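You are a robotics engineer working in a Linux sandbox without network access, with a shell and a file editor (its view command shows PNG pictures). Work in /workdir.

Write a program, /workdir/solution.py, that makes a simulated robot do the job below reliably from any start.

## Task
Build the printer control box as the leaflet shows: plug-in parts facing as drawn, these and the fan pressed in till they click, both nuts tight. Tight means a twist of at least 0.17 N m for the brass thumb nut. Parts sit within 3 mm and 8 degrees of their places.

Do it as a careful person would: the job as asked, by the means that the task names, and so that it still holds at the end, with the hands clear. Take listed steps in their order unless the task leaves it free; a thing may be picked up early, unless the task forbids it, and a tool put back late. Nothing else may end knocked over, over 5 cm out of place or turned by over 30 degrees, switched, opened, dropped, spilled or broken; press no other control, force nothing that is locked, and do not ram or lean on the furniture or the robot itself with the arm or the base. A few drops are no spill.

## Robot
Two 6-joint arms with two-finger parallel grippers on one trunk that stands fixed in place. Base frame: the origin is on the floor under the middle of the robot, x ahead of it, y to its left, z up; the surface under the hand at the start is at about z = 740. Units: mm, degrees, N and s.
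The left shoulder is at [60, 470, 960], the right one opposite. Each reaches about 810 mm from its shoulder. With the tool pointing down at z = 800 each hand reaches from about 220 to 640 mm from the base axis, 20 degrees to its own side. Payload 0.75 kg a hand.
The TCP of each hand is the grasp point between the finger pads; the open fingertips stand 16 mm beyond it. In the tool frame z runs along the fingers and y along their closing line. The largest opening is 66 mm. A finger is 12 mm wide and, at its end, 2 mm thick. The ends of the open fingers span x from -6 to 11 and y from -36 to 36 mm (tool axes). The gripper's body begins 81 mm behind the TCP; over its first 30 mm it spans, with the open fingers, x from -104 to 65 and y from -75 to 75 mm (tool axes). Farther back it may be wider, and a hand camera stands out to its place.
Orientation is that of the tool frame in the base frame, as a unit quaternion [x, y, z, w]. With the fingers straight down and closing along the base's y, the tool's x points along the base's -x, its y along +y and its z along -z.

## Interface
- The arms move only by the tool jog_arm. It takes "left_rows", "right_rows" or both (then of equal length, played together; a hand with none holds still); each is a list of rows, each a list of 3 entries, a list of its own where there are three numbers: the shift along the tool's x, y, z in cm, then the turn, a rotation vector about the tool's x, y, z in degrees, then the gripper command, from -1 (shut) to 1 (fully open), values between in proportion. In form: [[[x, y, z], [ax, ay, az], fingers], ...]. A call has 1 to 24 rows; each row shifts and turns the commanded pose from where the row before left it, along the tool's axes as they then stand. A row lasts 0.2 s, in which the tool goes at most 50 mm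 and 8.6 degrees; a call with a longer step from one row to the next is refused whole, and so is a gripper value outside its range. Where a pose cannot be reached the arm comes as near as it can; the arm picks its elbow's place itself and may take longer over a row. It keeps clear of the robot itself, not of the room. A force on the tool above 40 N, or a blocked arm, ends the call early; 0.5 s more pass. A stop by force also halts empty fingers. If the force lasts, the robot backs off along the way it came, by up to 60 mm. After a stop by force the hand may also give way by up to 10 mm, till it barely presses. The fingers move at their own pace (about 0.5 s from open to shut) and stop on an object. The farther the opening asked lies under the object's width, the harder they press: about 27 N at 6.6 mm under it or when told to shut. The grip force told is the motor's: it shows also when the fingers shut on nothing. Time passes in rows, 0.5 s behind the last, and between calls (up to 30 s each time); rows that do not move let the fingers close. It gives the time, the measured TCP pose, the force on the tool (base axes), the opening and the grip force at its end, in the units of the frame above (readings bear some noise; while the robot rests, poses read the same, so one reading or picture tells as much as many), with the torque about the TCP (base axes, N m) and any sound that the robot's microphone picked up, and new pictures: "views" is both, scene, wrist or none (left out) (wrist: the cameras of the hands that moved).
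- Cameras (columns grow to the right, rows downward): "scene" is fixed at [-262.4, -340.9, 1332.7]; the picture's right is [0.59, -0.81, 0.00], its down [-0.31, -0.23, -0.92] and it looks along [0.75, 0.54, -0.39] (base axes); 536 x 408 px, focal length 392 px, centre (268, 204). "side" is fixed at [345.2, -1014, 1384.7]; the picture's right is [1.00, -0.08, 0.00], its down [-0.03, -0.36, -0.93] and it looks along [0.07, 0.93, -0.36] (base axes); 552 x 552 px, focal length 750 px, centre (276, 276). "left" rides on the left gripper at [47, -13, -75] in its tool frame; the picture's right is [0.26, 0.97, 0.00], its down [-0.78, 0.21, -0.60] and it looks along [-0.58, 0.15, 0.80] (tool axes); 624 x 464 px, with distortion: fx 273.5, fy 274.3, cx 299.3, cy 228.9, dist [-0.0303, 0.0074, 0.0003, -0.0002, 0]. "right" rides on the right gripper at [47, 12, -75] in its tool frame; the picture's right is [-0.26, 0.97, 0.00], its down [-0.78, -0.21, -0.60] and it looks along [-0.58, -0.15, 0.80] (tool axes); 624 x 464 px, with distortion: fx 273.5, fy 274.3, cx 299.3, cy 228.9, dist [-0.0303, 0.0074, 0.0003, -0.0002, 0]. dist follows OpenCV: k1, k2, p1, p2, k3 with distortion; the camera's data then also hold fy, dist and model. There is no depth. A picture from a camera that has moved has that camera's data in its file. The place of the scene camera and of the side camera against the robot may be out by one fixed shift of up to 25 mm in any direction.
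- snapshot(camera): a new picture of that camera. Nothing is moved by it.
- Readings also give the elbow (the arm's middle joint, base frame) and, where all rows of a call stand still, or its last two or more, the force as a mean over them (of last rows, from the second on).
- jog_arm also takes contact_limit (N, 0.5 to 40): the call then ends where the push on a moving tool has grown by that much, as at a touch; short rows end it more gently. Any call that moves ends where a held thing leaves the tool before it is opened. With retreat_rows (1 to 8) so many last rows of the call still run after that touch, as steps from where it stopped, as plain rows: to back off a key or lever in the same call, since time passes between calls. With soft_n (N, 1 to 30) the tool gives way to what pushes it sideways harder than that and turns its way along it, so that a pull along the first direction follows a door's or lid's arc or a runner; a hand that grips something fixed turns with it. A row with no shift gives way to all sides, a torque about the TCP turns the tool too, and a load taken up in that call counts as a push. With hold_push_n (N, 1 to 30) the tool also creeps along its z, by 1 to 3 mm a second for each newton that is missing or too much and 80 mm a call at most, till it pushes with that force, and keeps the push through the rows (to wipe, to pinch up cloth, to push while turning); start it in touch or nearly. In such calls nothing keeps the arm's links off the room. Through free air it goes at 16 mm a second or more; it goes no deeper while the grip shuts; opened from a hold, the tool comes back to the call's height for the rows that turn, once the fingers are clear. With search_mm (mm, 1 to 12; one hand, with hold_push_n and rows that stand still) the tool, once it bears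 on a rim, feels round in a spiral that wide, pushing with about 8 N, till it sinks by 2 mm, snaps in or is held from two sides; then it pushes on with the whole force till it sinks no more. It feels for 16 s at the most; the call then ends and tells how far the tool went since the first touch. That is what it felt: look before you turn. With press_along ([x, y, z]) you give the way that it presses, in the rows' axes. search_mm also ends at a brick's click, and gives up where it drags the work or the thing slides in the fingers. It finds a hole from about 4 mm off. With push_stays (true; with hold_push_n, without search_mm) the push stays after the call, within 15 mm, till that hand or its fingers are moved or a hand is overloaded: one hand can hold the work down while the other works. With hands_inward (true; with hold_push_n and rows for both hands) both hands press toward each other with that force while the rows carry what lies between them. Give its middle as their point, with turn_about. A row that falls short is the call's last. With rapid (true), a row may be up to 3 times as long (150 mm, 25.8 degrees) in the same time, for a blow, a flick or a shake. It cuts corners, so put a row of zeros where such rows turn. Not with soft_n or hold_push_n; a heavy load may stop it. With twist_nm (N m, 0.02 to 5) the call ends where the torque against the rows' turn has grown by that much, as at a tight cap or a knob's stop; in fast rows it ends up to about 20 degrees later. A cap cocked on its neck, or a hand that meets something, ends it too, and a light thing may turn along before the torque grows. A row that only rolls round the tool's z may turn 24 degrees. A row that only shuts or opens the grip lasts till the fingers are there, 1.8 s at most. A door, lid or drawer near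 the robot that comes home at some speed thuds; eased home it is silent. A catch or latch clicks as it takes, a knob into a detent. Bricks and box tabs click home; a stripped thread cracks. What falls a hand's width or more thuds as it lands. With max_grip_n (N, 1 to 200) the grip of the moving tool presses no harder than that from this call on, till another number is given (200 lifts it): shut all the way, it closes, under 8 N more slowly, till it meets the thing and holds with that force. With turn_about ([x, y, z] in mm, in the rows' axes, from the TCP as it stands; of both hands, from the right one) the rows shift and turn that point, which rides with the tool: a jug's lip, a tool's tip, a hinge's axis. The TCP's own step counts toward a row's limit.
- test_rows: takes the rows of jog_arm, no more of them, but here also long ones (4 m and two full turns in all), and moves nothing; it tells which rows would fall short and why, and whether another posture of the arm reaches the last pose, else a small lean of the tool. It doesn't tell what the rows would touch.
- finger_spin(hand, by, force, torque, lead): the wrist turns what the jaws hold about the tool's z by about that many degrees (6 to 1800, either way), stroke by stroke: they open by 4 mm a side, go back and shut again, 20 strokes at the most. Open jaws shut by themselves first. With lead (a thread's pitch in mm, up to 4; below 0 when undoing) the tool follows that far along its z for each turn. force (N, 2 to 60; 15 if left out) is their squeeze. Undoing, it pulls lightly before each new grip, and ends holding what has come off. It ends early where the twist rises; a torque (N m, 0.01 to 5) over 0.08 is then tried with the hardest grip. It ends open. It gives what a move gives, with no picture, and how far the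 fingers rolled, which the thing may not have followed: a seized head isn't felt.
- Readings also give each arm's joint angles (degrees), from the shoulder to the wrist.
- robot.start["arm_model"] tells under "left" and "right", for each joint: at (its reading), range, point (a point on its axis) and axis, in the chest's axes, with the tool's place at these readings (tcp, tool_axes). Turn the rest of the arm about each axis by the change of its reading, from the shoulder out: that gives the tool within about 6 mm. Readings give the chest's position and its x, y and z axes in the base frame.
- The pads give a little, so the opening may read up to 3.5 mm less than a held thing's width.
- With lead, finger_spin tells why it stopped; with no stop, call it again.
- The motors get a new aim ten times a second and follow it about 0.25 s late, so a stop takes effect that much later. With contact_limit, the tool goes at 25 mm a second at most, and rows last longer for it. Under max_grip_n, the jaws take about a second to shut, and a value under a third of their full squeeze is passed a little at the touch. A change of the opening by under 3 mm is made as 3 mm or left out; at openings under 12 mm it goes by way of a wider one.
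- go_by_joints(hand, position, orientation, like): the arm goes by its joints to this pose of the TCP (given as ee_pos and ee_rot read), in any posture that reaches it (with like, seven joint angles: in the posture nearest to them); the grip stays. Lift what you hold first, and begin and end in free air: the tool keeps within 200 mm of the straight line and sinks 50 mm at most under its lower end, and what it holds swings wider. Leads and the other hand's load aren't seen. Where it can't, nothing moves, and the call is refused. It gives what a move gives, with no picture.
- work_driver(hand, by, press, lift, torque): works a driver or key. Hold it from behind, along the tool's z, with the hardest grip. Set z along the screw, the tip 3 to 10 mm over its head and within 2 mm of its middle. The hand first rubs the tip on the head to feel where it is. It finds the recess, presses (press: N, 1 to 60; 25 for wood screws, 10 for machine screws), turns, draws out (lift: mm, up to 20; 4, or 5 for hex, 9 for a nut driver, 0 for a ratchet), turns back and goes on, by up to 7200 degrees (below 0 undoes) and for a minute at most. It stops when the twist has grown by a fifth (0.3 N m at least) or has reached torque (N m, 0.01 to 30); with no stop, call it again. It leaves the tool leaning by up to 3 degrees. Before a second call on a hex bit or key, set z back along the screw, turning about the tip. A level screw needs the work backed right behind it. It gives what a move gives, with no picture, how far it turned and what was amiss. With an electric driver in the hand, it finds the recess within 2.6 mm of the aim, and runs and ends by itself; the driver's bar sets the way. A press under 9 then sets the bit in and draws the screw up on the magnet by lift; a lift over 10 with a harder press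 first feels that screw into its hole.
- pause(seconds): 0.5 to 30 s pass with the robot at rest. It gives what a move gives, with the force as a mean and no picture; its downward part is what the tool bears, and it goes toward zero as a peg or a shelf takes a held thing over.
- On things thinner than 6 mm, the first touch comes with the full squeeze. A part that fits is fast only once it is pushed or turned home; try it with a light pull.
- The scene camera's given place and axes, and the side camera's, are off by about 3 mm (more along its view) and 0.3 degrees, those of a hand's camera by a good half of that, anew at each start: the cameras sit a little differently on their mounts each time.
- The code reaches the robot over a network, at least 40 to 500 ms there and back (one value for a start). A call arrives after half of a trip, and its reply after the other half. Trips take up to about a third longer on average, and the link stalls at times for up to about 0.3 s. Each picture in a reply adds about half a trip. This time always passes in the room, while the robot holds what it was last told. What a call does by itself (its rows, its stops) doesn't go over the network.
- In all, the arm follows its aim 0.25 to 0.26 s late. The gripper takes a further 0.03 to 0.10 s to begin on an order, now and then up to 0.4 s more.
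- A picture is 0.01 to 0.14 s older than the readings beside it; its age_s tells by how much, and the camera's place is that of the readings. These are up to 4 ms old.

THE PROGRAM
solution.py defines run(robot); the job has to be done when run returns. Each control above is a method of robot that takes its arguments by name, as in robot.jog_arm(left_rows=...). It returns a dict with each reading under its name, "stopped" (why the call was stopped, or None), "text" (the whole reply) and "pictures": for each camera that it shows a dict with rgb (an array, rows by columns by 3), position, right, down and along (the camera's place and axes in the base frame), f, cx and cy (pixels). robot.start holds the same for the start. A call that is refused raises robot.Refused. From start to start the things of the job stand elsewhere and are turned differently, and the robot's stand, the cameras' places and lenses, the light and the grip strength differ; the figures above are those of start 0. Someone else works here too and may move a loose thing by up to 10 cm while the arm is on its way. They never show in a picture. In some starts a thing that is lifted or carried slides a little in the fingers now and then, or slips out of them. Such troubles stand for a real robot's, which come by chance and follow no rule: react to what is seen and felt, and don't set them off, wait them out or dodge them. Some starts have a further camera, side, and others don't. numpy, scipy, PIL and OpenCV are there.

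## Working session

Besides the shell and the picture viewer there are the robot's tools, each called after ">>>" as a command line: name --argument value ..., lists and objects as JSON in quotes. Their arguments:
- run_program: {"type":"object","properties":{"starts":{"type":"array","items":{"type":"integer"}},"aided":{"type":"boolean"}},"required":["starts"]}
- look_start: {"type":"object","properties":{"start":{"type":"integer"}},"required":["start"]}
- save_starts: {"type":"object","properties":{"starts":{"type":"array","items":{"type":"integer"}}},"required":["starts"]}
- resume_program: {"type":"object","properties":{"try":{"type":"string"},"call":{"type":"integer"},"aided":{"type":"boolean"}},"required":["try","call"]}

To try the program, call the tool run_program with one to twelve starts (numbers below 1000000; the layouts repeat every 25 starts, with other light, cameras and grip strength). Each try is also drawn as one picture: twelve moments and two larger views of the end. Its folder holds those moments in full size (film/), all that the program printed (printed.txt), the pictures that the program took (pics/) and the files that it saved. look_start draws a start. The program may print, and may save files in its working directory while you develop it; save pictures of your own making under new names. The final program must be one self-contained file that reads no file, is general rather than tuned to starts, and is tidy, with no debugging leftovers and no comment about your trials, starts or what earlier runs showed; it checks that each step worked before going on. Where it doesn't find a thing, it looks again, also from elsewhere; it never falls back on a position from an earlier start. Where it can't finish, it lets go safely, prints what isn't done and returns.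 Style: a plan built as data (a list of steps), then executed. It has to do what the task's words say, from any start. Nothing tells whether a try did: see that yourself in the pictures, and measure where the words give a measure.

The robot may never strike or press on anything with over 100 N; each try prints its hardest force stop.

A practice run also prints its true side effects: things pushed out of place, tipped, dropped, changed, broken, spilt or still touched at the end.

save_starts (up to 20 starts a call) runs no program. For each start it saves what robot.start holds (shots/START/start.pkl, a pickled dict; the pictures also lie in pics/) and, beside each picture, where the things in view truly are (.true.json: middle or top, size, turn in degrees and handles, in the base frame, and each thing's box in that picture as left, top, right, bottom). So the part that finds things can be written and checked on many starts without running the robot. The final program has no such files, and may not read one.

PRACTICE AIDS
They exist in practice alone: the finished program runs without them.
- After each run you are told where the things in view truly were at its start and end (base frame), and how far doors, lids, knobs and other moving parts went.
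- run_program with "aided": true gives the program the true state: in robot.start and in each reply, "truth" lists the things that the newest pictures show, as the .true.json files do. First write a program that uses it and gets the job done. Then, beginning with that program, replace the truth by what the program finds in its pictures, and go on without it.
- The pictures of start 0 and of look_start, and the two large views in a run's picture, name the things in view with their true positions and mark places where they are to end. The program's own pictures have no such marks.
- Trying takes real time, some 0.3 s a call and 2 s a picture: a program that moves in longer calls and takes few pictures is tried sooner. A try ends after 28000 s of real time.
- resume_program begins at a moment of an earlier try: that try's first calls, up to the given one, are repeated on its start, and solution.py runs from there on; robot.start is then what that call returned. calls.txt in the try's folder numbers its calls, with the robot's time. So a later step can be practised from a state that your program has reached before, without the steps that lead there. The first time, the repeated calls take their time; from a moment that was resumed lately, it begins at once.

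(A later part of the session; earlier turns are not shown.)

>>> run_program --starts '[12,13,14,15,19,44,20,21]' --aided true

```text
start 12: the program ran to its end; ended at 3057 s after 2101 calls; force stops 1, the hardest at 45 N; side effects: control box does not stay where it was left; picture: runs/028_start12/film.png
truly, at the start (base frame, mm): main board middle [518.0, 415.0, 767.0], turned -90.0 degrees; case hood middle [528.0, -184.0, 768.0], turned -102.0 degrees; motor driver middle [481.0, 512.0, 756.0], turned -1.0 degrees; motor driver middle [552.0, 278.0, 748.0], turned 11.0 degrees; motor driver middle [542.0, 518.0, 756.0], turned -92.0 degrees; motor driver middle [367.0, 496.0, 748.0], turned -16.0 degrees; red blade fuse middle [437.0, 432.0, 751.0], turned -111.0 degrees; blue blade fuse middle [368.0, 350.0, 746.0], turned 118.0 degrees; green terminal plug middle [386.0, -6.0, 750.0], turned -40.0 degrees; orange terminal plug middle [413.0, 25.0, 754.0], turned 154.0 degrees; radio module middle [417.0, 313.0, 762.0], turned -90.0 degrees; case fan middle [417.0, -86.0, 758.0], turned -99.0 degrees; brass thumb nut middle [408.0, -140.0, 755.0], turned -99.0 degrees; brass thumb nut middle [376.0, -175.0, 755.0], turned -108.0 degrees; hood board middle [482.0, -93.0, 747.0], turned -99.0 degrees; module board middle [478.0, 415.0, 748.0], turned -90.0 degrees
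truly, at the end (base frame, mm): main board middle [346.0, 165.0, 763.0], turned -90.0 degrees; case hood middle [346.0, 164.0, 778.0], turned -90.0 degrees; green terminal plug middle [312.0, 157.0, 765.0], turned -91.0 degrees; case fan middle [346.0, 164.0, 799.0], turned 0.0 degrees; brass thumb nut middle [346.0, 247.0, 796.0], turned 109.0 degrees; brass thumb nut middle [345.0, 81.0, 796.0], turned 82.0 degrees; control case middle [346.0, 164.0, 769.0], turned -90.0 degrees; hood board middle [483.0, -93.0, 747.0], turned -99.0 degrees; module board middle [487.0, 419.0, 748.0], turned -90.0 degrees
Trying again to plug the driver into socket X, as the left hand met something on its way.
Trying again to plug the driver into socket X, as the driver slipped out of the fingers.
Trying again to plug the driver into socket E, as the driver did not click.
Trying again to plug the red fuse into socket 10A, as the red fuse slipped out of the fingers.
Trying again to plug the blue fuse into socket 15A, as the blue fuse was not gripped.
Trying again to plug the blue fuse into socket 15A, as the blue fuse slipped out of the fingers.
Trying again to press the fan into the hood, as the left arm was stopped on its way.
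Trying again to press the fan into the hood, as the fan slipped out of the fingers.
CRASH

start 13: the program ran to its end; ended at 2059 s after 1429 calls; force stops 0; side effects: none; picture: runs/028_start13/film.png
truly, at the start (base frame, mm): main board middle [634.0, 380.0, 767.0], turned 12.0 degrees; case hood middle [645.0, -229.0, 767.0], turned -121.0 degrees; motor driver middle [480.0, 425.0, 756.0], turned 33.0 degrees; motor driver middle [566.0, 264.0, 756.0], turned -32.0 degrees; motor driver middle [585.0, 472.0, 756.0], turned -148.0 degrees; motor driver middle [518.0, 365.0, 758.0], turned -90.0 degrees; red blade fuse middle [563.0, 224.0, 743.0], turned -57.0 degrees; blue blade fuse middle [468.0, 281.0, 746.0], turned -180.0 degrees; green terminal plug middle [592.0, -81.0, 754.0], turned -174.0 degrees; orange terminal plug middle [482.0, -43.0, 754.0], turned 171.0 degrees; radio module middle [517.0, 263.0, 762.0], turned -90.0 degrees; case fan middle [513.0, -143.0, 758.0], turned -92.0 degrees; brass thumb nut middle [511.0, -198.0, 755.0], turned -92.0 degrees; brass thumb nut middle [510.0, -244.0, 755.0], turned -92.0 degrees; hood board middle [579.0, -142.0, 747.0], turned -92.0 degrees
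truly, at the end (base frame, mm): main board middle [449.0, 113.0, 763.0], turned -90.0 degrees; case hood middle [645.0, -229.0, 767.0], turned -121.0 degrees; motor driver middle [482.0, 99.0, 765.0], turned -90.0 degrees; motor driver middle [481.0, 127.0, 765.0], turned -90.0 degrees; motor driver middle [482.0, 71.0, 765.0], turned -89.0 degrees; motor driver middle [481.0, 155.0, 765.0], turned -90.0 degrees; red blade fuse middle [418.0, 161.0, 764.0], turned 90.0 degrees; blue blade fuse middle [417.0, 137.0, 764.0], turned 90.0 degrees; green terminal plug middle [416.0, 105.0, 765.0], turned -90.0 degrees; orange terminal plug middle [416.0, 71.0, 765.0], turned -90.0 degrees; radio module middle [449.0, 158.0, 768.0], turned -90.0 degrees; case fan middle [513.0, -143.0, 758.0], turned -92.0 degrees; brass thumb nut middle [511.0, -198.0, 755.0], turned -90.0 degrees; brass thumb nut middle [510.0, -244.0, 755.0], turned -92.0 degrees; module board middle [578.0, 365.0, 748.0], turned -90.0 degrees; control case middle [449.0, 113.0, 769.0], turned -90.0 degrees
Trying again to plug the red fuse into socket 10A, as the red fuse was not where it had been.
Trying again to put the hood on, as no hand could get a grip on the hood.
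Trying again to put the hood on, as no hand could get a grip on the hood.
Trying again to put the hood on, as no hand could get a grip on the hood.
Trying again to put the hood on, as no hand could get a grip on the hood.
Trying again to put the hood on, as no hand could get a grip on the hood.
Trying again to put the hood on, as no hand could get a grip on the hood.
Trying again to put the hood on, as no hand could get a grip on the hood.
Stopped, as no hand could get a grip on the hood. Not done: put the hood on; set a nut on the left stud; screw the left nut tight; set a nut on the right stud; screw the right nut tight; press the fan into the hood; slide the box back to its place.

start 14: the program ran to its end; ended at 2119 s after 1536 calls; force stops 0; side effects: none; picture: runs/028_start14/film.png
truly, at the start (base frame, mm): main board middle [496.0, 480.0, 765.0], turned -178.0 degrees; case hood middle [487.0, -137.0, 769.0], turned -110.0 degrees; motor driver middle [368.0, 514.0, 758.0], turned -90.0 degrees; motor driver middle [368.0, 481.0, 758.0], turned -90.0 degrees; motor driver middle [346.0, 409.0, 756.0], turned -83.0 degrees; motor driver middle [483.0, 293.0, 756.0], turned -77.0 degrees; red blade fuse middle [447.0, 285.0, 748.0], turned -101.0 degrees; blue blade fuse middle [308.0, 314.0, 743.0], turned -179.0 degrees; green terminal plug middle [396.0, 0.0, 754.0], turned 103.0 degrees; orange terminal plug middle [341.0, 30.0, 754.0], turned 74.0 degrees; radio module middle [367.0, 313.0, 762.0], turned -90.0 degrees; case fan middle [362.0, -98.0, 758.0], turned -90.0 degrees; brass thumb nut middle [362.0, -153.0, 755.0], turned -90.0 degrees; brass thumb nut middle [362.0, -199.0, 755.0], turned -90.0 degrees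; module board middle [428.0, 415.0, 748.0], turned -90.0 degrees; hood board middle [428.0, -95.0, 747.0], turned -90.0 degrees
truly, at the end (base frame, mm): main board middle [452.0, 158.0, 763.0], turned -90.0 degrees; case hood middle [452.0, 158.0, 778.0], turned -90.0 degrees; motor driver middle [484.0, 200.0, 765.0], turned -90.0 degrees; motor driver middle [484.0, 116.0, 765.0], turned -90.0 degrees; motor driver middle [484.0, 144.0, 765.0], turned -90.0 degrees; red blade fuse middle [420.0, 206.0, 764.0], turned 89.0 degrees; blue blade fuse middle [420.0, 182.0, 764.0], turned 89.0 degrees; green terminal plug middle [418.0, 151.0, 766.0], turned -91.0 degrees; orange terminal plug middle [418.0, 117.0, 765.0], turned -90.0 degrees; radio module middle [452.0, 203.0, 769.0], turned -90.0 degrees; case fan middle [452.0, 158.0, 799.0], turned 0.0 degrees; brass thumb nut middle [452.0, 241.0, 796.0], turned -71.0 degrees; brass thumb nut middle [451.0, 75.0, 796.0], turned 18.0 degrees; module board middle [429.0, 415.0, 748.0], turned -90.0 degrees; control case middle [452.0, 158.0, 769.0], turned -90.0 degrees; hood board middle [428.0, -95.0, 747.0], turned -90.0 degrees
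Trying again to plug the blue fuse into socket 15A, as the blue fuse was not where it had been.
The control box is built.

start 15: the program ran to its end; ended at 2215 s after 1622 calls; force stops 0; side effects: none; picture: runs/028_start15/film.png
truly, at the start (base frame, mm): main board middle [527.0, 352.0, 767.0], turned -87.0 degrees; case hood middle [519.0, -157.0, 769.0], turned -96.0 degrees; motor driver middle [451.0, 400.0, 756.0], turned -173.0 degrees; motor driver middle [357.0, 270.0, 749.0], turned -174.0 degrees; motor driver middle [445.0, 245.0, 756.0], turned -62.0 degrees; motor driver middle [481.0, 459.0, 756.0], turned -64.0 degrees; red blade fuse middle [380.0, 423.0, 751.0], turned -145.0 degrees; blue blade fuse middle [542.0, 251.0, 751.0], turned 136.0 degrees; green terminal plug middle [387.0, -13.0, 749.0], turned 30.0 degrees; orange terminal plug middle [528.0, -41.0, 754.0], turned 22.0 degrees; radio module middle [415.0, 253.0, 762.0], turned -88.0 degrees; case fan middle [417.0, -149.0, 758.0], turned -96.0 degrees; brass thumb nut middle [420.0, -227.0, 755.0], turned 125.0 degrees; brass thumb nut middle [375.0, -242.0, 755.0], turned 83.0 degrees; module board middle [473.0, 357.0, 748.0], turned -88.0 degrees; control case middle [508.0, 110.0, 769.0], turned -90.0 degrees
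truly, at the end (base frame, mm): main board middle [348.0, 110.0, 763.0], turned -89.0 degrees; case hood middle [519.0, -157.0, 769.0], turned -96.0 degrees; motor driver middle [380.0, 125.0, 765.0], turned -89.0 degrees; motor driver middle [381.0, 69.0, 765.0], turned -90.0 degrees; motor driver middle [380.0, 153.0, 765.0], turned -90.0 degrees; motor driver middle [381.0, 97.0, 765.0], turned -89.0 degrees; red blade fuse middle [316.0, 158.0, 764.0], turned 90.0 degrees; blue blade fuse middle [316.0, 134.0, 764.0], turned 90.0 degrees; green terminal plug middle [314.0, 102.0, 765.0], turned -90.0 degrees; orange terminal plug middle [528.0, -41.0, 754.0], turned 22.0 degrees; radio module middle [347.0, 155.0, 770.0], turned -89.0 degrees; case fan middle [417.0, -149.0, 758.0], turned -96.0 degrees; brass thumb nut middle [420.0, -227.0, 755.0], turned 125.0 degrees; brass thumb nut middle [375.0, -242.0, 755.0], turned 83.0 degrees; module board middle [473.0, 358.0, 748.0], turned -88.0 degrees; control case middle [349.0, 110.0, 769.0], turned -89.0 degrees
Trying again to plug the green plug into socket POWER, as the green plug was not where it had been.
Trying again to plug the orange plug into socket HEAT, as no hand could get a grip on the orange plug.
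Trying again to plug the orange plug into socket HEAT, as no hand could get a grip on the orange plug.
Trying again to plug the orange plug into socket HEAT, as no hand could get a grip on the orange plug.
Trying again to plug the orange plug into socket HEAT, as no hand could get a grip on the orange plug.
Trying again to plug the orange plug into socket HEAT, as no hand could get a grip on the orange plug.
Trying again to plug the orange plug into socket HEAT, as no hand could get a grip on the orange plug.
Trying again to plug the orange plug into socket HEAT, as no hand could get a grip on the orange plug.
Stopped, as no hand could get a grip on the orange plug. Not done: plug the orange plug into socket HEAT; put the hood on; set a nut on the left stud; screw the left nut tight; set a nut on the right stud; screw the right nut tight; press the fan into the hood; slide the box back to its place.

start 19: the program ran to its end; ended at 2084 s after 1628 calls; force stops 0; side effects: none; picture: runs/028_start19/film.png
truly, at the start (base frame, mm): main board middle [533.0, 413.0, 767.0], turned -94.0 degrees; case hood middle [503.0, -128.0, 769.0], turned -89.0 degrees; motor driver middle [452.0, 412.0, 756.0], turned 101.0 degrees; motor driver middle [391.0, 444.0, 756.0], turned -91.0 degrees; motor driver middle [355.0, 388.0, 749.0], turned -179.0 degrees; motor driver middle [373.0, 259.0, 752.0], turned 140.0 degrees; red blade fuse middle [478.0, 243.0, 746.0], turned -97.0 degrees; blue blade fuse middle [368.0, 295.0, 743.0], turned 156.0 degrees; green terminal plug middle [411.0, -12.0, 754.0], turned -29.0 degrees; orange terminal plug middle [376.0, -33.0, 754.0], turned 165.0 degrees; radio module middle [422.0, 277.0, 762.0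], turned -91.0 degrees; case fan middle [370.0, -107.0, 758.0], turned 9.0 degrees; brass thumb nut middle [402.0, -189.0, 755.0], turned -89.0 degrees; brass thumb nut middle [403.0, -235.0, 755.0], turned -89.0 degrees; module board middle [485.0, 378.0, 748.0], turned -91.0 degrees; hood board middle [467.0, -129.0, 747.0], turned -89.0 degrees
truly, at the end (base frame, mm): main board middle [501.0, 103.0, 763.0], turned -91.0 degrees; case hood middle [501.0, 103.0, 778.0], turned -91.0 degrees; case fan middle [501.0, 103.0, 799.0], turned 89.0 degrees; brass thumb nut middle [502.0, 186.0, 796.0], turned 139.0 degrees; brass thumb nut middle [500.0, 20.0, 796.0], turned 50.0 degrees; module board middle [487.0, 381.0, 748.0], turned -92.0 degrees; hood board middle [467.0, -129.0, 747.0], turned -89.0 degrees
Trying again to plug the blue fuse into socket 15A, as the left hand met something on its way.
Trying again to put the hood on, as the hood was not where it had been.
The control box is built.

start 44: the program ran to its end; ended at 2316 s after 1608 calls; force stops 0; side effects: none; picture: runs/028_start44/film.png
truly, at the start (base frame, mm): main board middle [533.0, 413.0, 767.0], turned -94.0 degrees; case hood middle [503.0, -128.0, 769.0], turned -89.0 degrees; motor driver middle [452.0, 412.0, 756.0], turned 101.0 degrees; motor driver middle [391.0, 444.0, 756.0], turned -91.0 degrees; motor driver middle [355.0, 388.0, 749.0], turned -179.0 degrees; motor driver middle [373.0, 259.0, 752.0], turned 140.0 degrees; red blade fuse middle [478.0, 243.0, 746.0], turned -97.0 degrees; blue blade fuse middle [368.0, 295.0, 743.0], turned 156.0 degrees; green terminal plug middle [411.0, -12.0, 754.0], turned -29.0 degrees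; orange terminal plug middle [376.0, -33.0, 754.0], turned 165.0 degrees; radio module middle [422.0, 277.0, 762.0], turned -91.0 degrees; case fan middle [370.0, -107.0, 758.0], turned 9.0 degrees; brass thumb nut middle [402.0, -189.0, 755.0], turned -89.0 degrees; brass thumb nut middle [403.0, -235.0, 755.0], turned -89.0 degrees; hood board middle [467.0, -129.0, 747.0], turned -89.0 degrees; control case middle [508.0, 110.0, 769.0], turned -90.0 degrees
truly, at the end (base frame, mm): main board middle [501.0, 103.0, 763.0], turned -91.0 degrees; case hood middle [502.0, 104.0, 778.0], turned -91.0 degrees; green terminal plug middle [467.0, 96.0, 765.0], turned -90.0 degrees; case fan middle [502.0, 104.0, 799.0], turned 179.0 degrees; brass thumb nut middle [503.0, 186.0, 796.0], turned 169.0 degrees; brass thumb nut middle [500.0, 20.0, 796.0], turned 153.0 degrees; module board middle [485.0, 378.0, 748.0], turned -91.0 degrees; hood board middle [467.0, -136.0, 747.0], turned -87.0 degrees
The control box is built.

start 20: the program ran to its end; ended at 2476 s after 1748 calls; force stops 0; side effects: none; picture: runs/028_start20/film.png
truly, at the start (base frame, mm): main board middle [593.0, 256.0, 766.0], turned -60.0 degrees; case hood middle [582.0, -201.0, 769.0], turned -102.0 degrees; motor driver middle [495.0, 412.0, 756.0], turned -21.0 degrees; motor driver middle [586.0, 393.0, 756.0], turned 100.0 degrees; motor driver middle [406.0, 316.0, 750.0], turned 154.0 degrees; motor driver middle [536.0, 378.0, 756.0], turned 35.0 degrees; red blade fuse middle [419.0, 234.0, 747.0], turned 176.0 degrees; blue blade fuse middle [394.0, 392.0, 743.0], turned 161.0 degrees; green terminal plug middle [472.0, -115.0, 754.0],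 turned 41.0 degrees; orange terminal plug middle [415.0, -256.0, 750.0], turned 177.0 degrees; radio module middle [467.0, 213.0, 762.0], turned -90.0 degrees; case fan middle [457.0, -214.0, 758.0], turned -53.0 degrees; brass thumb nut middle [426.0, -64.0, 747.0], turned 65.0 degrees; brass thumb nut middle [461.0, -282.0, 755.0], turned -102.0 degrees; hood board middle [547.0, -194.0, 747.0], turned -102.0 degrees; control case middle [558.0, 60.0, 769.0], turned -90.0 degrees
truly, at the end (base frame, mm): main board middle [549.0, 52.0, 763.0], turned -90.0 degrees; case hood middle [550.0, 53.0, 778.0], turned -90.0 degrees; case fan middle [550.0, 53.0, 799.0], turned -90.0 degrees; brass thumb nut middle [549.0, -30.0, 796.0], turned -144.0 degrees; brass thumb nut middle [550.0, 136.0, 796.0], turned 36.0 degrees; module board middle [528.0, 315.0, 748.0], turned -90.0 degrees; hood board middle [547.0, -193.0, 747.0], turned -102.0 degrees
Trying again to set a nut on the left stud, as the right arm was stopped on its way.
Trying again to set a nut on the left stud, as the nut slipped out of the fingers.
The control box is built.

start 21: the program ran to its end; ended at 2503 s after 1822 calls; force stops 0; side effects: none; picture: runs/028_start21/film.png
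truly, at the start (base frame, mm): main board middle [592.0, 457.0, 763.0], turned 125.0 degrees; case hood middle [595.0, -67.0, 768.0], turned 175.0 degrees; motor driver middle [541.0, 232.0, 752.0], turned -106.0 degrees; motor driver middle [450.0, 314.0, 756.0], turned -72.0 degrees; motor driver middle [431.0, 455.0, 756.0], turned -167.0 degrees; motor driver middle [413.0, 276.0, 750.0], turned -128.0 degrees; red blade fuse middle [595.0, 274.0, 751.0], turned 98.0 degrees; blue blade fuse middle [487.0, 378.0, 751.0], turned 42.0 degrees; green terminal plug middle [510.0, -188.0, 754.0], turned -47.0 degrees; orange terminal plug middle [520.0, -228.0, 754.0], turned -64.0 degrees; radio module middle [467.0, 263.0, 762.0], turned -90.0 degrees; case fan middle [580.0, -187.0, 758.0], turned 74.0 degrees; brass thumb nut middle [419.0, -186.0, 749.0], turned 144.0 degrees; brass thumb nut middle [414.0, -42.0, 752.0], turned -85.0 degrees; module board middle [528.0, 365.0, 748.0], turned -90.0 degrees; control case middle [558.0, 110.0, 769.0], turned -90.0 degrees
truly, at the end (base frame, mm): main board middle [551.0, 104.0, 763.0], turned -89.0 degrees; case hood middle [551.0, 104.0, 778.0], turned -89.0 degrees; green terminal plug middle [517.0, 95.0, 765.0], turned -89.0 degrees; case fan middle [551.0, 104.0, 799.0], turned -89.0 degrees; brass thumb nut middle [552.0, 21.0, 796.0], turned 7.0 degrees; brass thumb nut middle [550.0, 187.0, 796.0], turned -159.0 degrees; module board middle [527.0, 366.0, 748.0], turned -90.0 degrees; hood board middle [528.0, -145.0, 747.0], turned -90.0 degrees
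Trying again to set a nut on the left stud, as the nut was not where it had been.
Trying again to set a nut on the right stud, as the nut was not where it had been.
Trying again to set a nut on the right stud, as the nut was not where it had been.
The control box is built.
```

```bash
cd /workdir; python3 sm.py '028_*' | cut -c1-260
```

```text
## 028_start12
#263 s3 driver w1 #285STOP:the held thing left the tool; the comma #285TRB:left hand met something on its way; #299TRB:driver slipped out of fingers; snap pht
#402 s5 driver w2 w1 e-4.8 r-0.1 r-0.0 e-2.9 r-0.4 r-0.6 e-2.2 r-0.0 r-0.3 e2.1 snap
#537 s6 driver w2 w1 e3.7 phf #657TRB:driver did not click; snap pht
#732 s8 red w1 #760TRB:red fuse slipped out of fingers; w2 w1 e0.7 snap
#849 s9 blue w1 #931TRB:blue fuse was not gripped; w1 #948STOP:force #1019TRB:blue fuse slipped out of fingers; w1 w2 w1 e0.8 snap
#1346 s12 hood w1 SLID e14.2
#1400 s13 nut w2 w1 SLID e4.0
#1648 s15 nut w2 w1 SLID e4.4
#1860 s17 fan w2 SLID w1 #1916STOP:the held thing left the tool; the comma thud#1916 #1916TRB:left arm was stopped on its way; #1932TRB:fan slipped out of fingers; w4 SLID w3 w2 w1 e6.6 snap [#2101 53min]
## 028_start13
#737 s8 red w3 w2 w1 #822TRB:red fuse was not where it had been; w3 w2 w1 e0.2 r4.9 snap pht
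#1320 s12 hood #1330TRB:no hand could get a grip on hood; #1344TRB:no hand could get a grip on hood; #1358TRB:no hand could get a grip on hood; #1372TRB:no hand could get a grip on hood; #1386TRB:no hand could get a grip on hood; #1400TRB:no hand could get a g
## 028_start14
#669 s9 blue w2 #686TRB:blue fuse was not where it had been; w2 w1 e0.8 snap [#1536 40min]
## 028_start15
#886 s10 green w3 #907TRB:green plug was not where it had been; w2 w1 e0.7 snap
#989 s11 orange #1063TRB:no hand could get a grip on orange plug; #1143TRB:no hand could get a grip on orange plug; #1222TRB:no hand could get a grip on orange plug; #1302TRB:no hand could get a grip on orange plug; #1382TRB:no hand could get a grip on orange 
## 028_start19
#353 s4 driver w2 w1 SLID e0.5 r-0.0 r-0.0 e2.6 snap
#752 s9 blue w3 #762TRB:left hand met something on its way; w3 w2 w1 e1.0 snap
#886 s10 green w2 SLID w1 e2.1 snap
#1104 s12 hood w1 #1125TRB:hood was not where it had been; w1 e14.0 [#1628 41min]
## 028_start20
#833 s9 blue w2 w1 SLID e0.0 r5.1 snap
#1172 s13 nut w2 #1191STOP:the held thing left the tool; the comma #1191TRB:right arm was stopped on its way; SLID #1205TRB:nut slipped out of fingers; w2 w1 e4.4 [#1748 47min]
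## 028_start21
#1066 s11 orange w2 w1 e0.3 r r e-0.2 r r e1.1 snap
#1256 s13 nut w2 #1273TRB:nut was not where it had been; w2 w1 e4.6
#1474 s15 nut w2 #1492TRB:nut was not where it had been; w2 #1514TRB:nut was not where it had been; w2 w1 e4.2 [#1822 46min]
## 028_start44
#863 s10 green w3 w2 SLID w1 e-0.0 r3.2 snap
#1162 s13 nut w2 SLID w1 SLID e4.2
#1353 s15 nut w1 SLID e4.2 [#1608 44min]
```

```bash
cd /workdir && ls && cat cfg.txt && wc -l src/*.py && cat src/i_planner.py
```

```text
__pycache__
bigfits.pkl
cfg.txt
colours.pkl
crop.py
crops.py
exp
fv.py
joint.pkl
ld.py
lg.sh
lst.py
mk.sh
mont.py
off008.pkl
pics
pv.py
runs
rv.py
shots
sm.py
solution.py
src
start0
sub.py
truth0.pkl
v
{'cap':2100}
   127 src/a_geom.py
   336 src/b_vision.py
   114 src/c_models.py
    65 src/d_camera.py
   142 src/e_arm.py
    91 src/f_bench.py
   136 src/g_hand.py
   454 src/h_finder.py
   219 src/i_planner.py
   471 src/j_builder.py
    55 src/k_plan.py
  2210 total


# ---------------------------------------------------------------- choosing grasps

PINCH = np.array([3.9, 0.0, 12.0])
STEEPEST_LEAN = 55.0
SEATING_LEANS = {"nut": 4.0, "red fuse": 17.0, "blue fuse": 17.0}
HOVER = 28.0

# Where a thing can be pinched: heading of the closing line, point between the fingers, width, cost and widest lean.
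Pinch = namedtuple("Pinch", "closing point width cost lean", defaults=(0, 180))
FUSE_PINCHES = [Pinch(90, (0, 0, 14), 19), Pinch(0, (0, 0, 14), 5, 0.5)]
PINCHES = {
    "case": [Pinch(90, (0, -56, 10), 3)],
    "main board": [Pinch(90, (0, 0, 10), 14), Pinch(0, (0, 0, 10), 26, 0.3)],
    "hood": [Pinch(0, (0, 0, 39), 46.6), Pinch(90, (0, 0, 39), 46.6)],
    "driver": [Pinch(90, (0, 2.75, 18.2), 13.5, 0, 15), Pinch(0, (0, 2.75, 18.2), 13.8, 0.2, 15),
               Pinch(90, (0, 0, 11.8), 21, 1), Pinch(0, (0, 1, 11.8), 15, 1.3)],
    "radio": [Pinch(0, (0, 0, 17), 21), Pinch(90, (0, 0, 28), 1.7, 2)],
    "red fuse": FUSE_PINCHES,
    "blue fuse": FUSE_PINCHES,
    "green plug": [Pinch(90, (0, 0, 14.5), 12), Pinch(0, (0, 0, 14.5), 21)],
    "orange plug": [Pinch(90, (0, 0, 14.5), 12), Pinch(0, (0, 0, 14.5), 12)],
    "nut": [Pinch(closing, (0, 0, 8), 23.6) for closing in range(15, 180, 30)],
    "fan": [Pinch(0, (0, 0, 16), 40), Pinch(90, (0, 0, 16), 40)],
}
# The tilts about x and y in which a part stays when it is set down on its way, each with a cost.
RESTS = {
    "driver": {(0, 0): 0, (0, 95): 0.5, (0, -95): 0.5, (-94, 0): 0.5, (123, 0): 0.5, (180, 0): 1},
    "radio": {(0, 0): 8, (90, 0): 6, (-90, 0): 6},
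    "red fuse": {(0, 0): 1, (0, 90): 0.5, (0, -90): 0.5},
    "blue fuse": {(0, 0): 1, (0, 90): 0.5, (0, -90): 0.5},
    "green plug": {(0, 0): 0, (90, 0): 0.5, (-90, 0): 0.5, (0, 90): 1, (0, -90): 1},
    "orange plug": {(0, 0): 0, (90, 0): 0.5, (-90, 0): 0.5, (0, 90): 0.5, (0, -90): 0.5},
    "nut": {(0, 0): 0, (90, 0): 3, (-90, 0): 3},
    "fan": {(0, 0): 0, (90, 0): 1, (-90, 0): 1, (0, 90): 1, (0, -90): 1},
}
# The tilts from which a part that is let go rights itself.
SELF_RIGHTING = {"driver": [(0, 7), (0, -7), (15, 0), (28, 0), (-15, 0)],
                 "green plug": [(7, 0), (-7, 0), (0, 20), (0, -20)], "orange plug": [(7, 0), (-7, 0), (0, 9), (0, -9)]}
Way = namedtuple("Way", "hand grasp opening width start goal rest")


@functools.lru_cache(maxsize=None)
def grasps(kind):
    """Tool poses in a thing's frame, with the width that each grips and its cost."""
    pinch = PINCH * (kind != "nut", 1, 1)
    table = [(pose(point) @ turn(z=closing - 90) @ turn(y=lean) @ DOWN @ turn(z=side) @ pose(-pinch), width, cost)
             for closing, point, width, cost, widest in PINCHES[kind]
             for lean in range(-widest, widest + 1, 5) for side in (0, 180)]
    return [np.array(column) for column in zip(*table)]


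def rough_grasps(thing):
    """The same for grips from above across any two sides or corners, in which the thing may turn as they shut."""
    table = []
    for yaw in range(0, 360, 10):
        axes = inverse(thing.T) @ turn(z=yaw)
        corners = carry(inverse(axes), thing.shape.corners)
        middle, width = (corners.min(0) + corners.max(0)) / 2, np.ptp(corners[:, 1])
        table += [(axes @ pose(middle) @ shift(along) @ turn(y=lean) @ DOWN @ pose(-PINCH), width, (width + abs(along)) / 2)
                  for along in (-4, 0, 4) for lean in (-25, 0, 25)]
    return [np.array(column) for column in zip(*table)]


def lean_of(tools):
    return angle(tools[..., :3, 2], -UP)


def way_out(tool):
    """The direction nearest to upward in which open fingers slide off what lies between them."""
    return unit(UP - tool[:3, 1] * tool[2, 1])


def posture_costs(hand, tools):
    """What it costs to work with the tool at each of these poses; infinite where the arm cannot."""
    spare, lean = spare_range(hand.chain.solve(tools)), lean_of(tools)
    corners = np.concatenate([box("black", *spans)[1] for spans in GRIPPER_BLOCKS])
    lowest = (tools[..., 2, :3] @ corners.T).min(-1) + tools[..., 2, 3]
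    possible = (spare > 2) & (lean < STEEPEST_LEAN) & (lowest > BENCH + 4) & hand.reaches(shift(z=HOVER + 10) @ tools)
    return np.where(possible, (lean / 45) ** 2 + 0.15 * np.maximum(10 - spare, 0), np.inf)


def seating_costs(hand, kind, tools):
    """A part is best built in with the tool upright and the camera above it; a nut or a fuse only so."""
    sight = angle(tools[..., :3, :3] @ (hand.camera.mount[:3, 3] - PINCH), UP)
    costs = (lean_of(tools) / 30) ** 2 + np.maximum(sight - 40, 0) / 10
    return np.where(lean_of(tools) < SEATING_LEANS.get(kind, STEEPEST_LEAN), costs, np.inf)


class Planner:
    """Chooses the hand and the grasp that take a thing to its goal, at once or by way of a rest."""

    def __init__(self, bench, hands):
        self.bench, self.hands = bench, hands

    def room(self, thing, T, tool, opening):
        """The least spare room round the hand at this pose, with the thing at T."""
        points, needs = hand_points(round(opening))
        points = carry(tool, points)
        room = np.minimum(self.bench.room(points, [thing]), thing.shape.distance(carry(inverse(T), points), FAR) + 1)
        return (room - needs).min()

    def fit_in(self, thing, T, grasp, width):
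        """How the fingers get round a thing at T: cost, the grasp raised off the ground, and the opening."""
        tool, options = T @ grasp, [(np.inf, grasp, width)]
        out = way_out(tool)
        lowest_tip = carry(tool, [(-1, 0, 16.6), (8.8, 0, 16.6)]) @ out
        depth = (carry(T, thing.shape.corners) @ out).max() - lowest_tip.min()
        for play, cost in ((11, 0), (6, 1)):
            for rise in np.arange(0, min(depth - 3, 7), 0.75):
                if self.room(thing, T, pose(rise * out) @ tool, width + play) > 0:
                    room = min(self.room(thing, T, pose((rise + up) * out) @ tool, width + play) for up in (3.5, 12))
                    above = min(self.room(thing, T, pose(up * out) @ tool, width + play) for up in (24, 36))
                    if min(room, above) > 0:
                        options.append((cost + max(3 - room, 0) + 0.7 * max(6 - above, 0) + 0.1 * rise,
                                        inverse(T) @ pose(rise * out) @ tool, width + play))
                    break
            if options[-1][0] < 1:
                break
        return min(options, key=lambda option: option[0])

    def free_spots(self, thing, near, keep_off=None):
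        """Level places with room all round, on the bench or on a flat top, that lie near these points."""
        cells, spots, rooms = GROUND[::3, ::3].reshape(-1, 2), [], []
        tops = [(board, 8) for board in self.bench.all("module board", "hood board")]
        tops += [(hood, 33) for hood in self.bench.all("hood") if hood.seat is not None]
        radius = thing.shape.half.max() + 4
        ring = prism("black", 0, 0, [0], 1)[1]
        for top, height in [(None, 0)] + tops:
            inside = top.covers(cells, -radius) if top else cells[:, 0] > self.bench.front + 60
            points = np.c_[cells, np.full(len(cells), top.T[2, 3] + height if top else BENCH)][inside]
            points = points[np.min([norm(points - point) for point in near], axis=0) < 260]
            rings = [points[:, None] + share * radius * ring + 3 * UP for share in (0.4, 0.8, 1.2, 1.6, 2.0, 2.4)]
            clear = [self.bench.room(one.reshape(-1, 3), [thing]).reshape(-1, len(ring)).min(1) > 1 for one in rings]
            spots.append(points)
            rooms.append(np.cumprod(clear, axis=0).sum(0))
        spots, rooms = np.concatenate(spots), np.concatenate(rooms)
        usable = (rooms >= 3) & (keep_off.shape.distance(spots, FAR) > radius + 10 if keep_off else True)
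        spots, rooms, chosen = spots[usable], rooms[usable], []
        if not usable.any():
            return spots
        stretches = [np.maximum(norm(spots[:, :2] - hand.chain.shoulder[:2]) - 560, 0) for hand in self.hands]
        for point, stretch in itertools.product(near, stretches + [np.maximum(*stretches)]):
            chosen.append(np.argmin(norm(spots - point) + 3 * stretch - 30 * rooms))
        return spots[sorted(set(chosen))]

    def rests(self, thing, spots):
        """How a part can be set down at these places: its pose when let go, its pose at rest, and a cost."""
        def standing(tilt):
            T = turn(*tilt) @ pose(-thing.shape.middle)
            return shift(z=-carry(T, thing.shape.corners)[:, 2].min()) @ T

        choices = [(standing(tilt), standing(tilt), cost) for tilt, cost in RESTS[thing.kind].items()]
        choices += [(standing(tilt), pose(), 1.0) for tilt in SELF_RIGHTING.get(thing.kind, [])]
        places = [pose(spot) @ turn(z=yaw) for spot in spots for yaw in range(0, 360, 30)]
        return [(place @ let_go, place @ at_rest, 1.5 + cost + norm(place[:3, 3] - thing.middle) / 400)
                for place in places for let_go, at_rest, cost in choices]

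    def let_go_cost(self, thing, T, grasp, width):
        low, high = (self.room(thing, T, shift(z=up) @ T @ grasp, width + 5) for up in (0.5, 4))
        return max(3 - high, 0) if low > 0 else np.inf

    def reach_down(self, tools, opening):
        """The hand, and the one of these tool poses, that is easiest to work in and has room above it."""
        points, needs = hand_points(opening)
        costs = np.array([posture_costs(hand, tools) + seating_costs(hand, None, tools)
                          + norm(tools[:, :3, 3] - hand.chain.shoulder) / 300 for hand in self.hands])
        for h, k in zip(*np.unravel_index(np.argsort(costs, axis=None), costs.shape)):
            if costs[h, k] < np.inf and (self.bench.room(carry(shift(z=2) @ tools[k], points)) > needs).all():
                return self.hands[h], tools[k]
        raise Trouble("no hand reaches into the box there")

    def way(self, thing, goals, keep_off=None, rough=False):
        """The first move of the cheapest chain that takes a thing to one of the goals, or with none, to any rest.

        A stop is the thing's pose, a goal or a rest; it has a pose of arrival and one of departure. A grasp's
        room at a pose is worked out only once the cheapest chain passes there.
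        """
        tools, widths, own_costs = rough_grasps(thing) if rough else grasps(thing.kind)
        stops = [(thing.T, thing.T, np.inf)] + [(goal, goal, 0) for goal in goals]
        if thing.kind in RESTS:
            stops += self.rests(thing, self.free_spots(thing, [stop[0][:3, 3] for stop in stops[:2]], keep_off))
        arrivals, departures, stays = (np.array(column) for column in zip(*stops))
        poses, index = np.unique(np.r_[arrivals, departures].round(6), axis=0, return_inverse=True)
        come, go = index.reshape(2, -1)
        ends = np.arange(len(goals) or len(stops) - 1) + 1
        costs = np.array([posture_costs(hand, poses[:, None] @ tools) for hand in self.hands]) + own_costs / 2
        costs[:, go[0]] += sum(3 * (angle((thing.T @ tools)[:, :3, 0], tried[:3, 0]) < 20)
                               for tried in self.bench.grips_tried(thing))
        if goals:
            costs[:, come[ends]] += [seating_costs(hand, thing.kind, arrivals[ends, None] @ tools) for hand in self.hands]
        checked = {}
        while True:
            values, onward = np.full(len(stops), np.inf), []
            for _ in range(4):
                values[ends] = 0
                onward.append(costs[:, come] + (stays + values)[:, None])
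                values = (costs + onward[-1].min(1, keepdims=True)).min((0, 2))[go]
            if values[0] == np.inf:
                raise NoWay("no hand could get a grip on the %s" % thing.kind)
            chain, here = [], 0
            while here not in ends:
                totals = onward.pop()
                h, k = np.unravel_index((costs[:, go[here]] + totals.min(1)).argmin(), costs[:, 0].shape)
                chain.append((h, k, here, totals[h, :, k].argmin()))
                here = chain[-1][3]
            unchecked = {(one, k) for _, k, a, b in chain for one in (go[a], come[b])} - set(checked)
            if not unchecked:
                h, k, _, stop = chain[0]
                log('way', thing.kind, int(angle(thing.T[:3, 2], UP)), values[0], [(self.hands[h].name, int(widths[k]), int(lean_of(departures[a] @ tools[k])), int(lean_of(arrivals[b] @ tools[k])), arrivals[b, :3, 3].astype(int).tolist(), int(angle(arrivals[b, :3, 2], UP))) for h, k, a, b in chain], len(checked))  # dev
                return Way(self.hands[h], *checked[go[0], k][1:], widths[k], thing.T, arrivals[stop],
                           None if goals and stop in ends else departures[stop])
            for one, k in unchecked:
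                if goals and one in come[ends]:
                    checked[one, k] = [self.let_go_cost(thing, poses[one], tools[k], widths[k])]
                else:
                    checked[one, k] = self.fit_in(thing, poses[one], tools[k], widths[k])
                costs[:, one, k] += checked[one, k][0]
```

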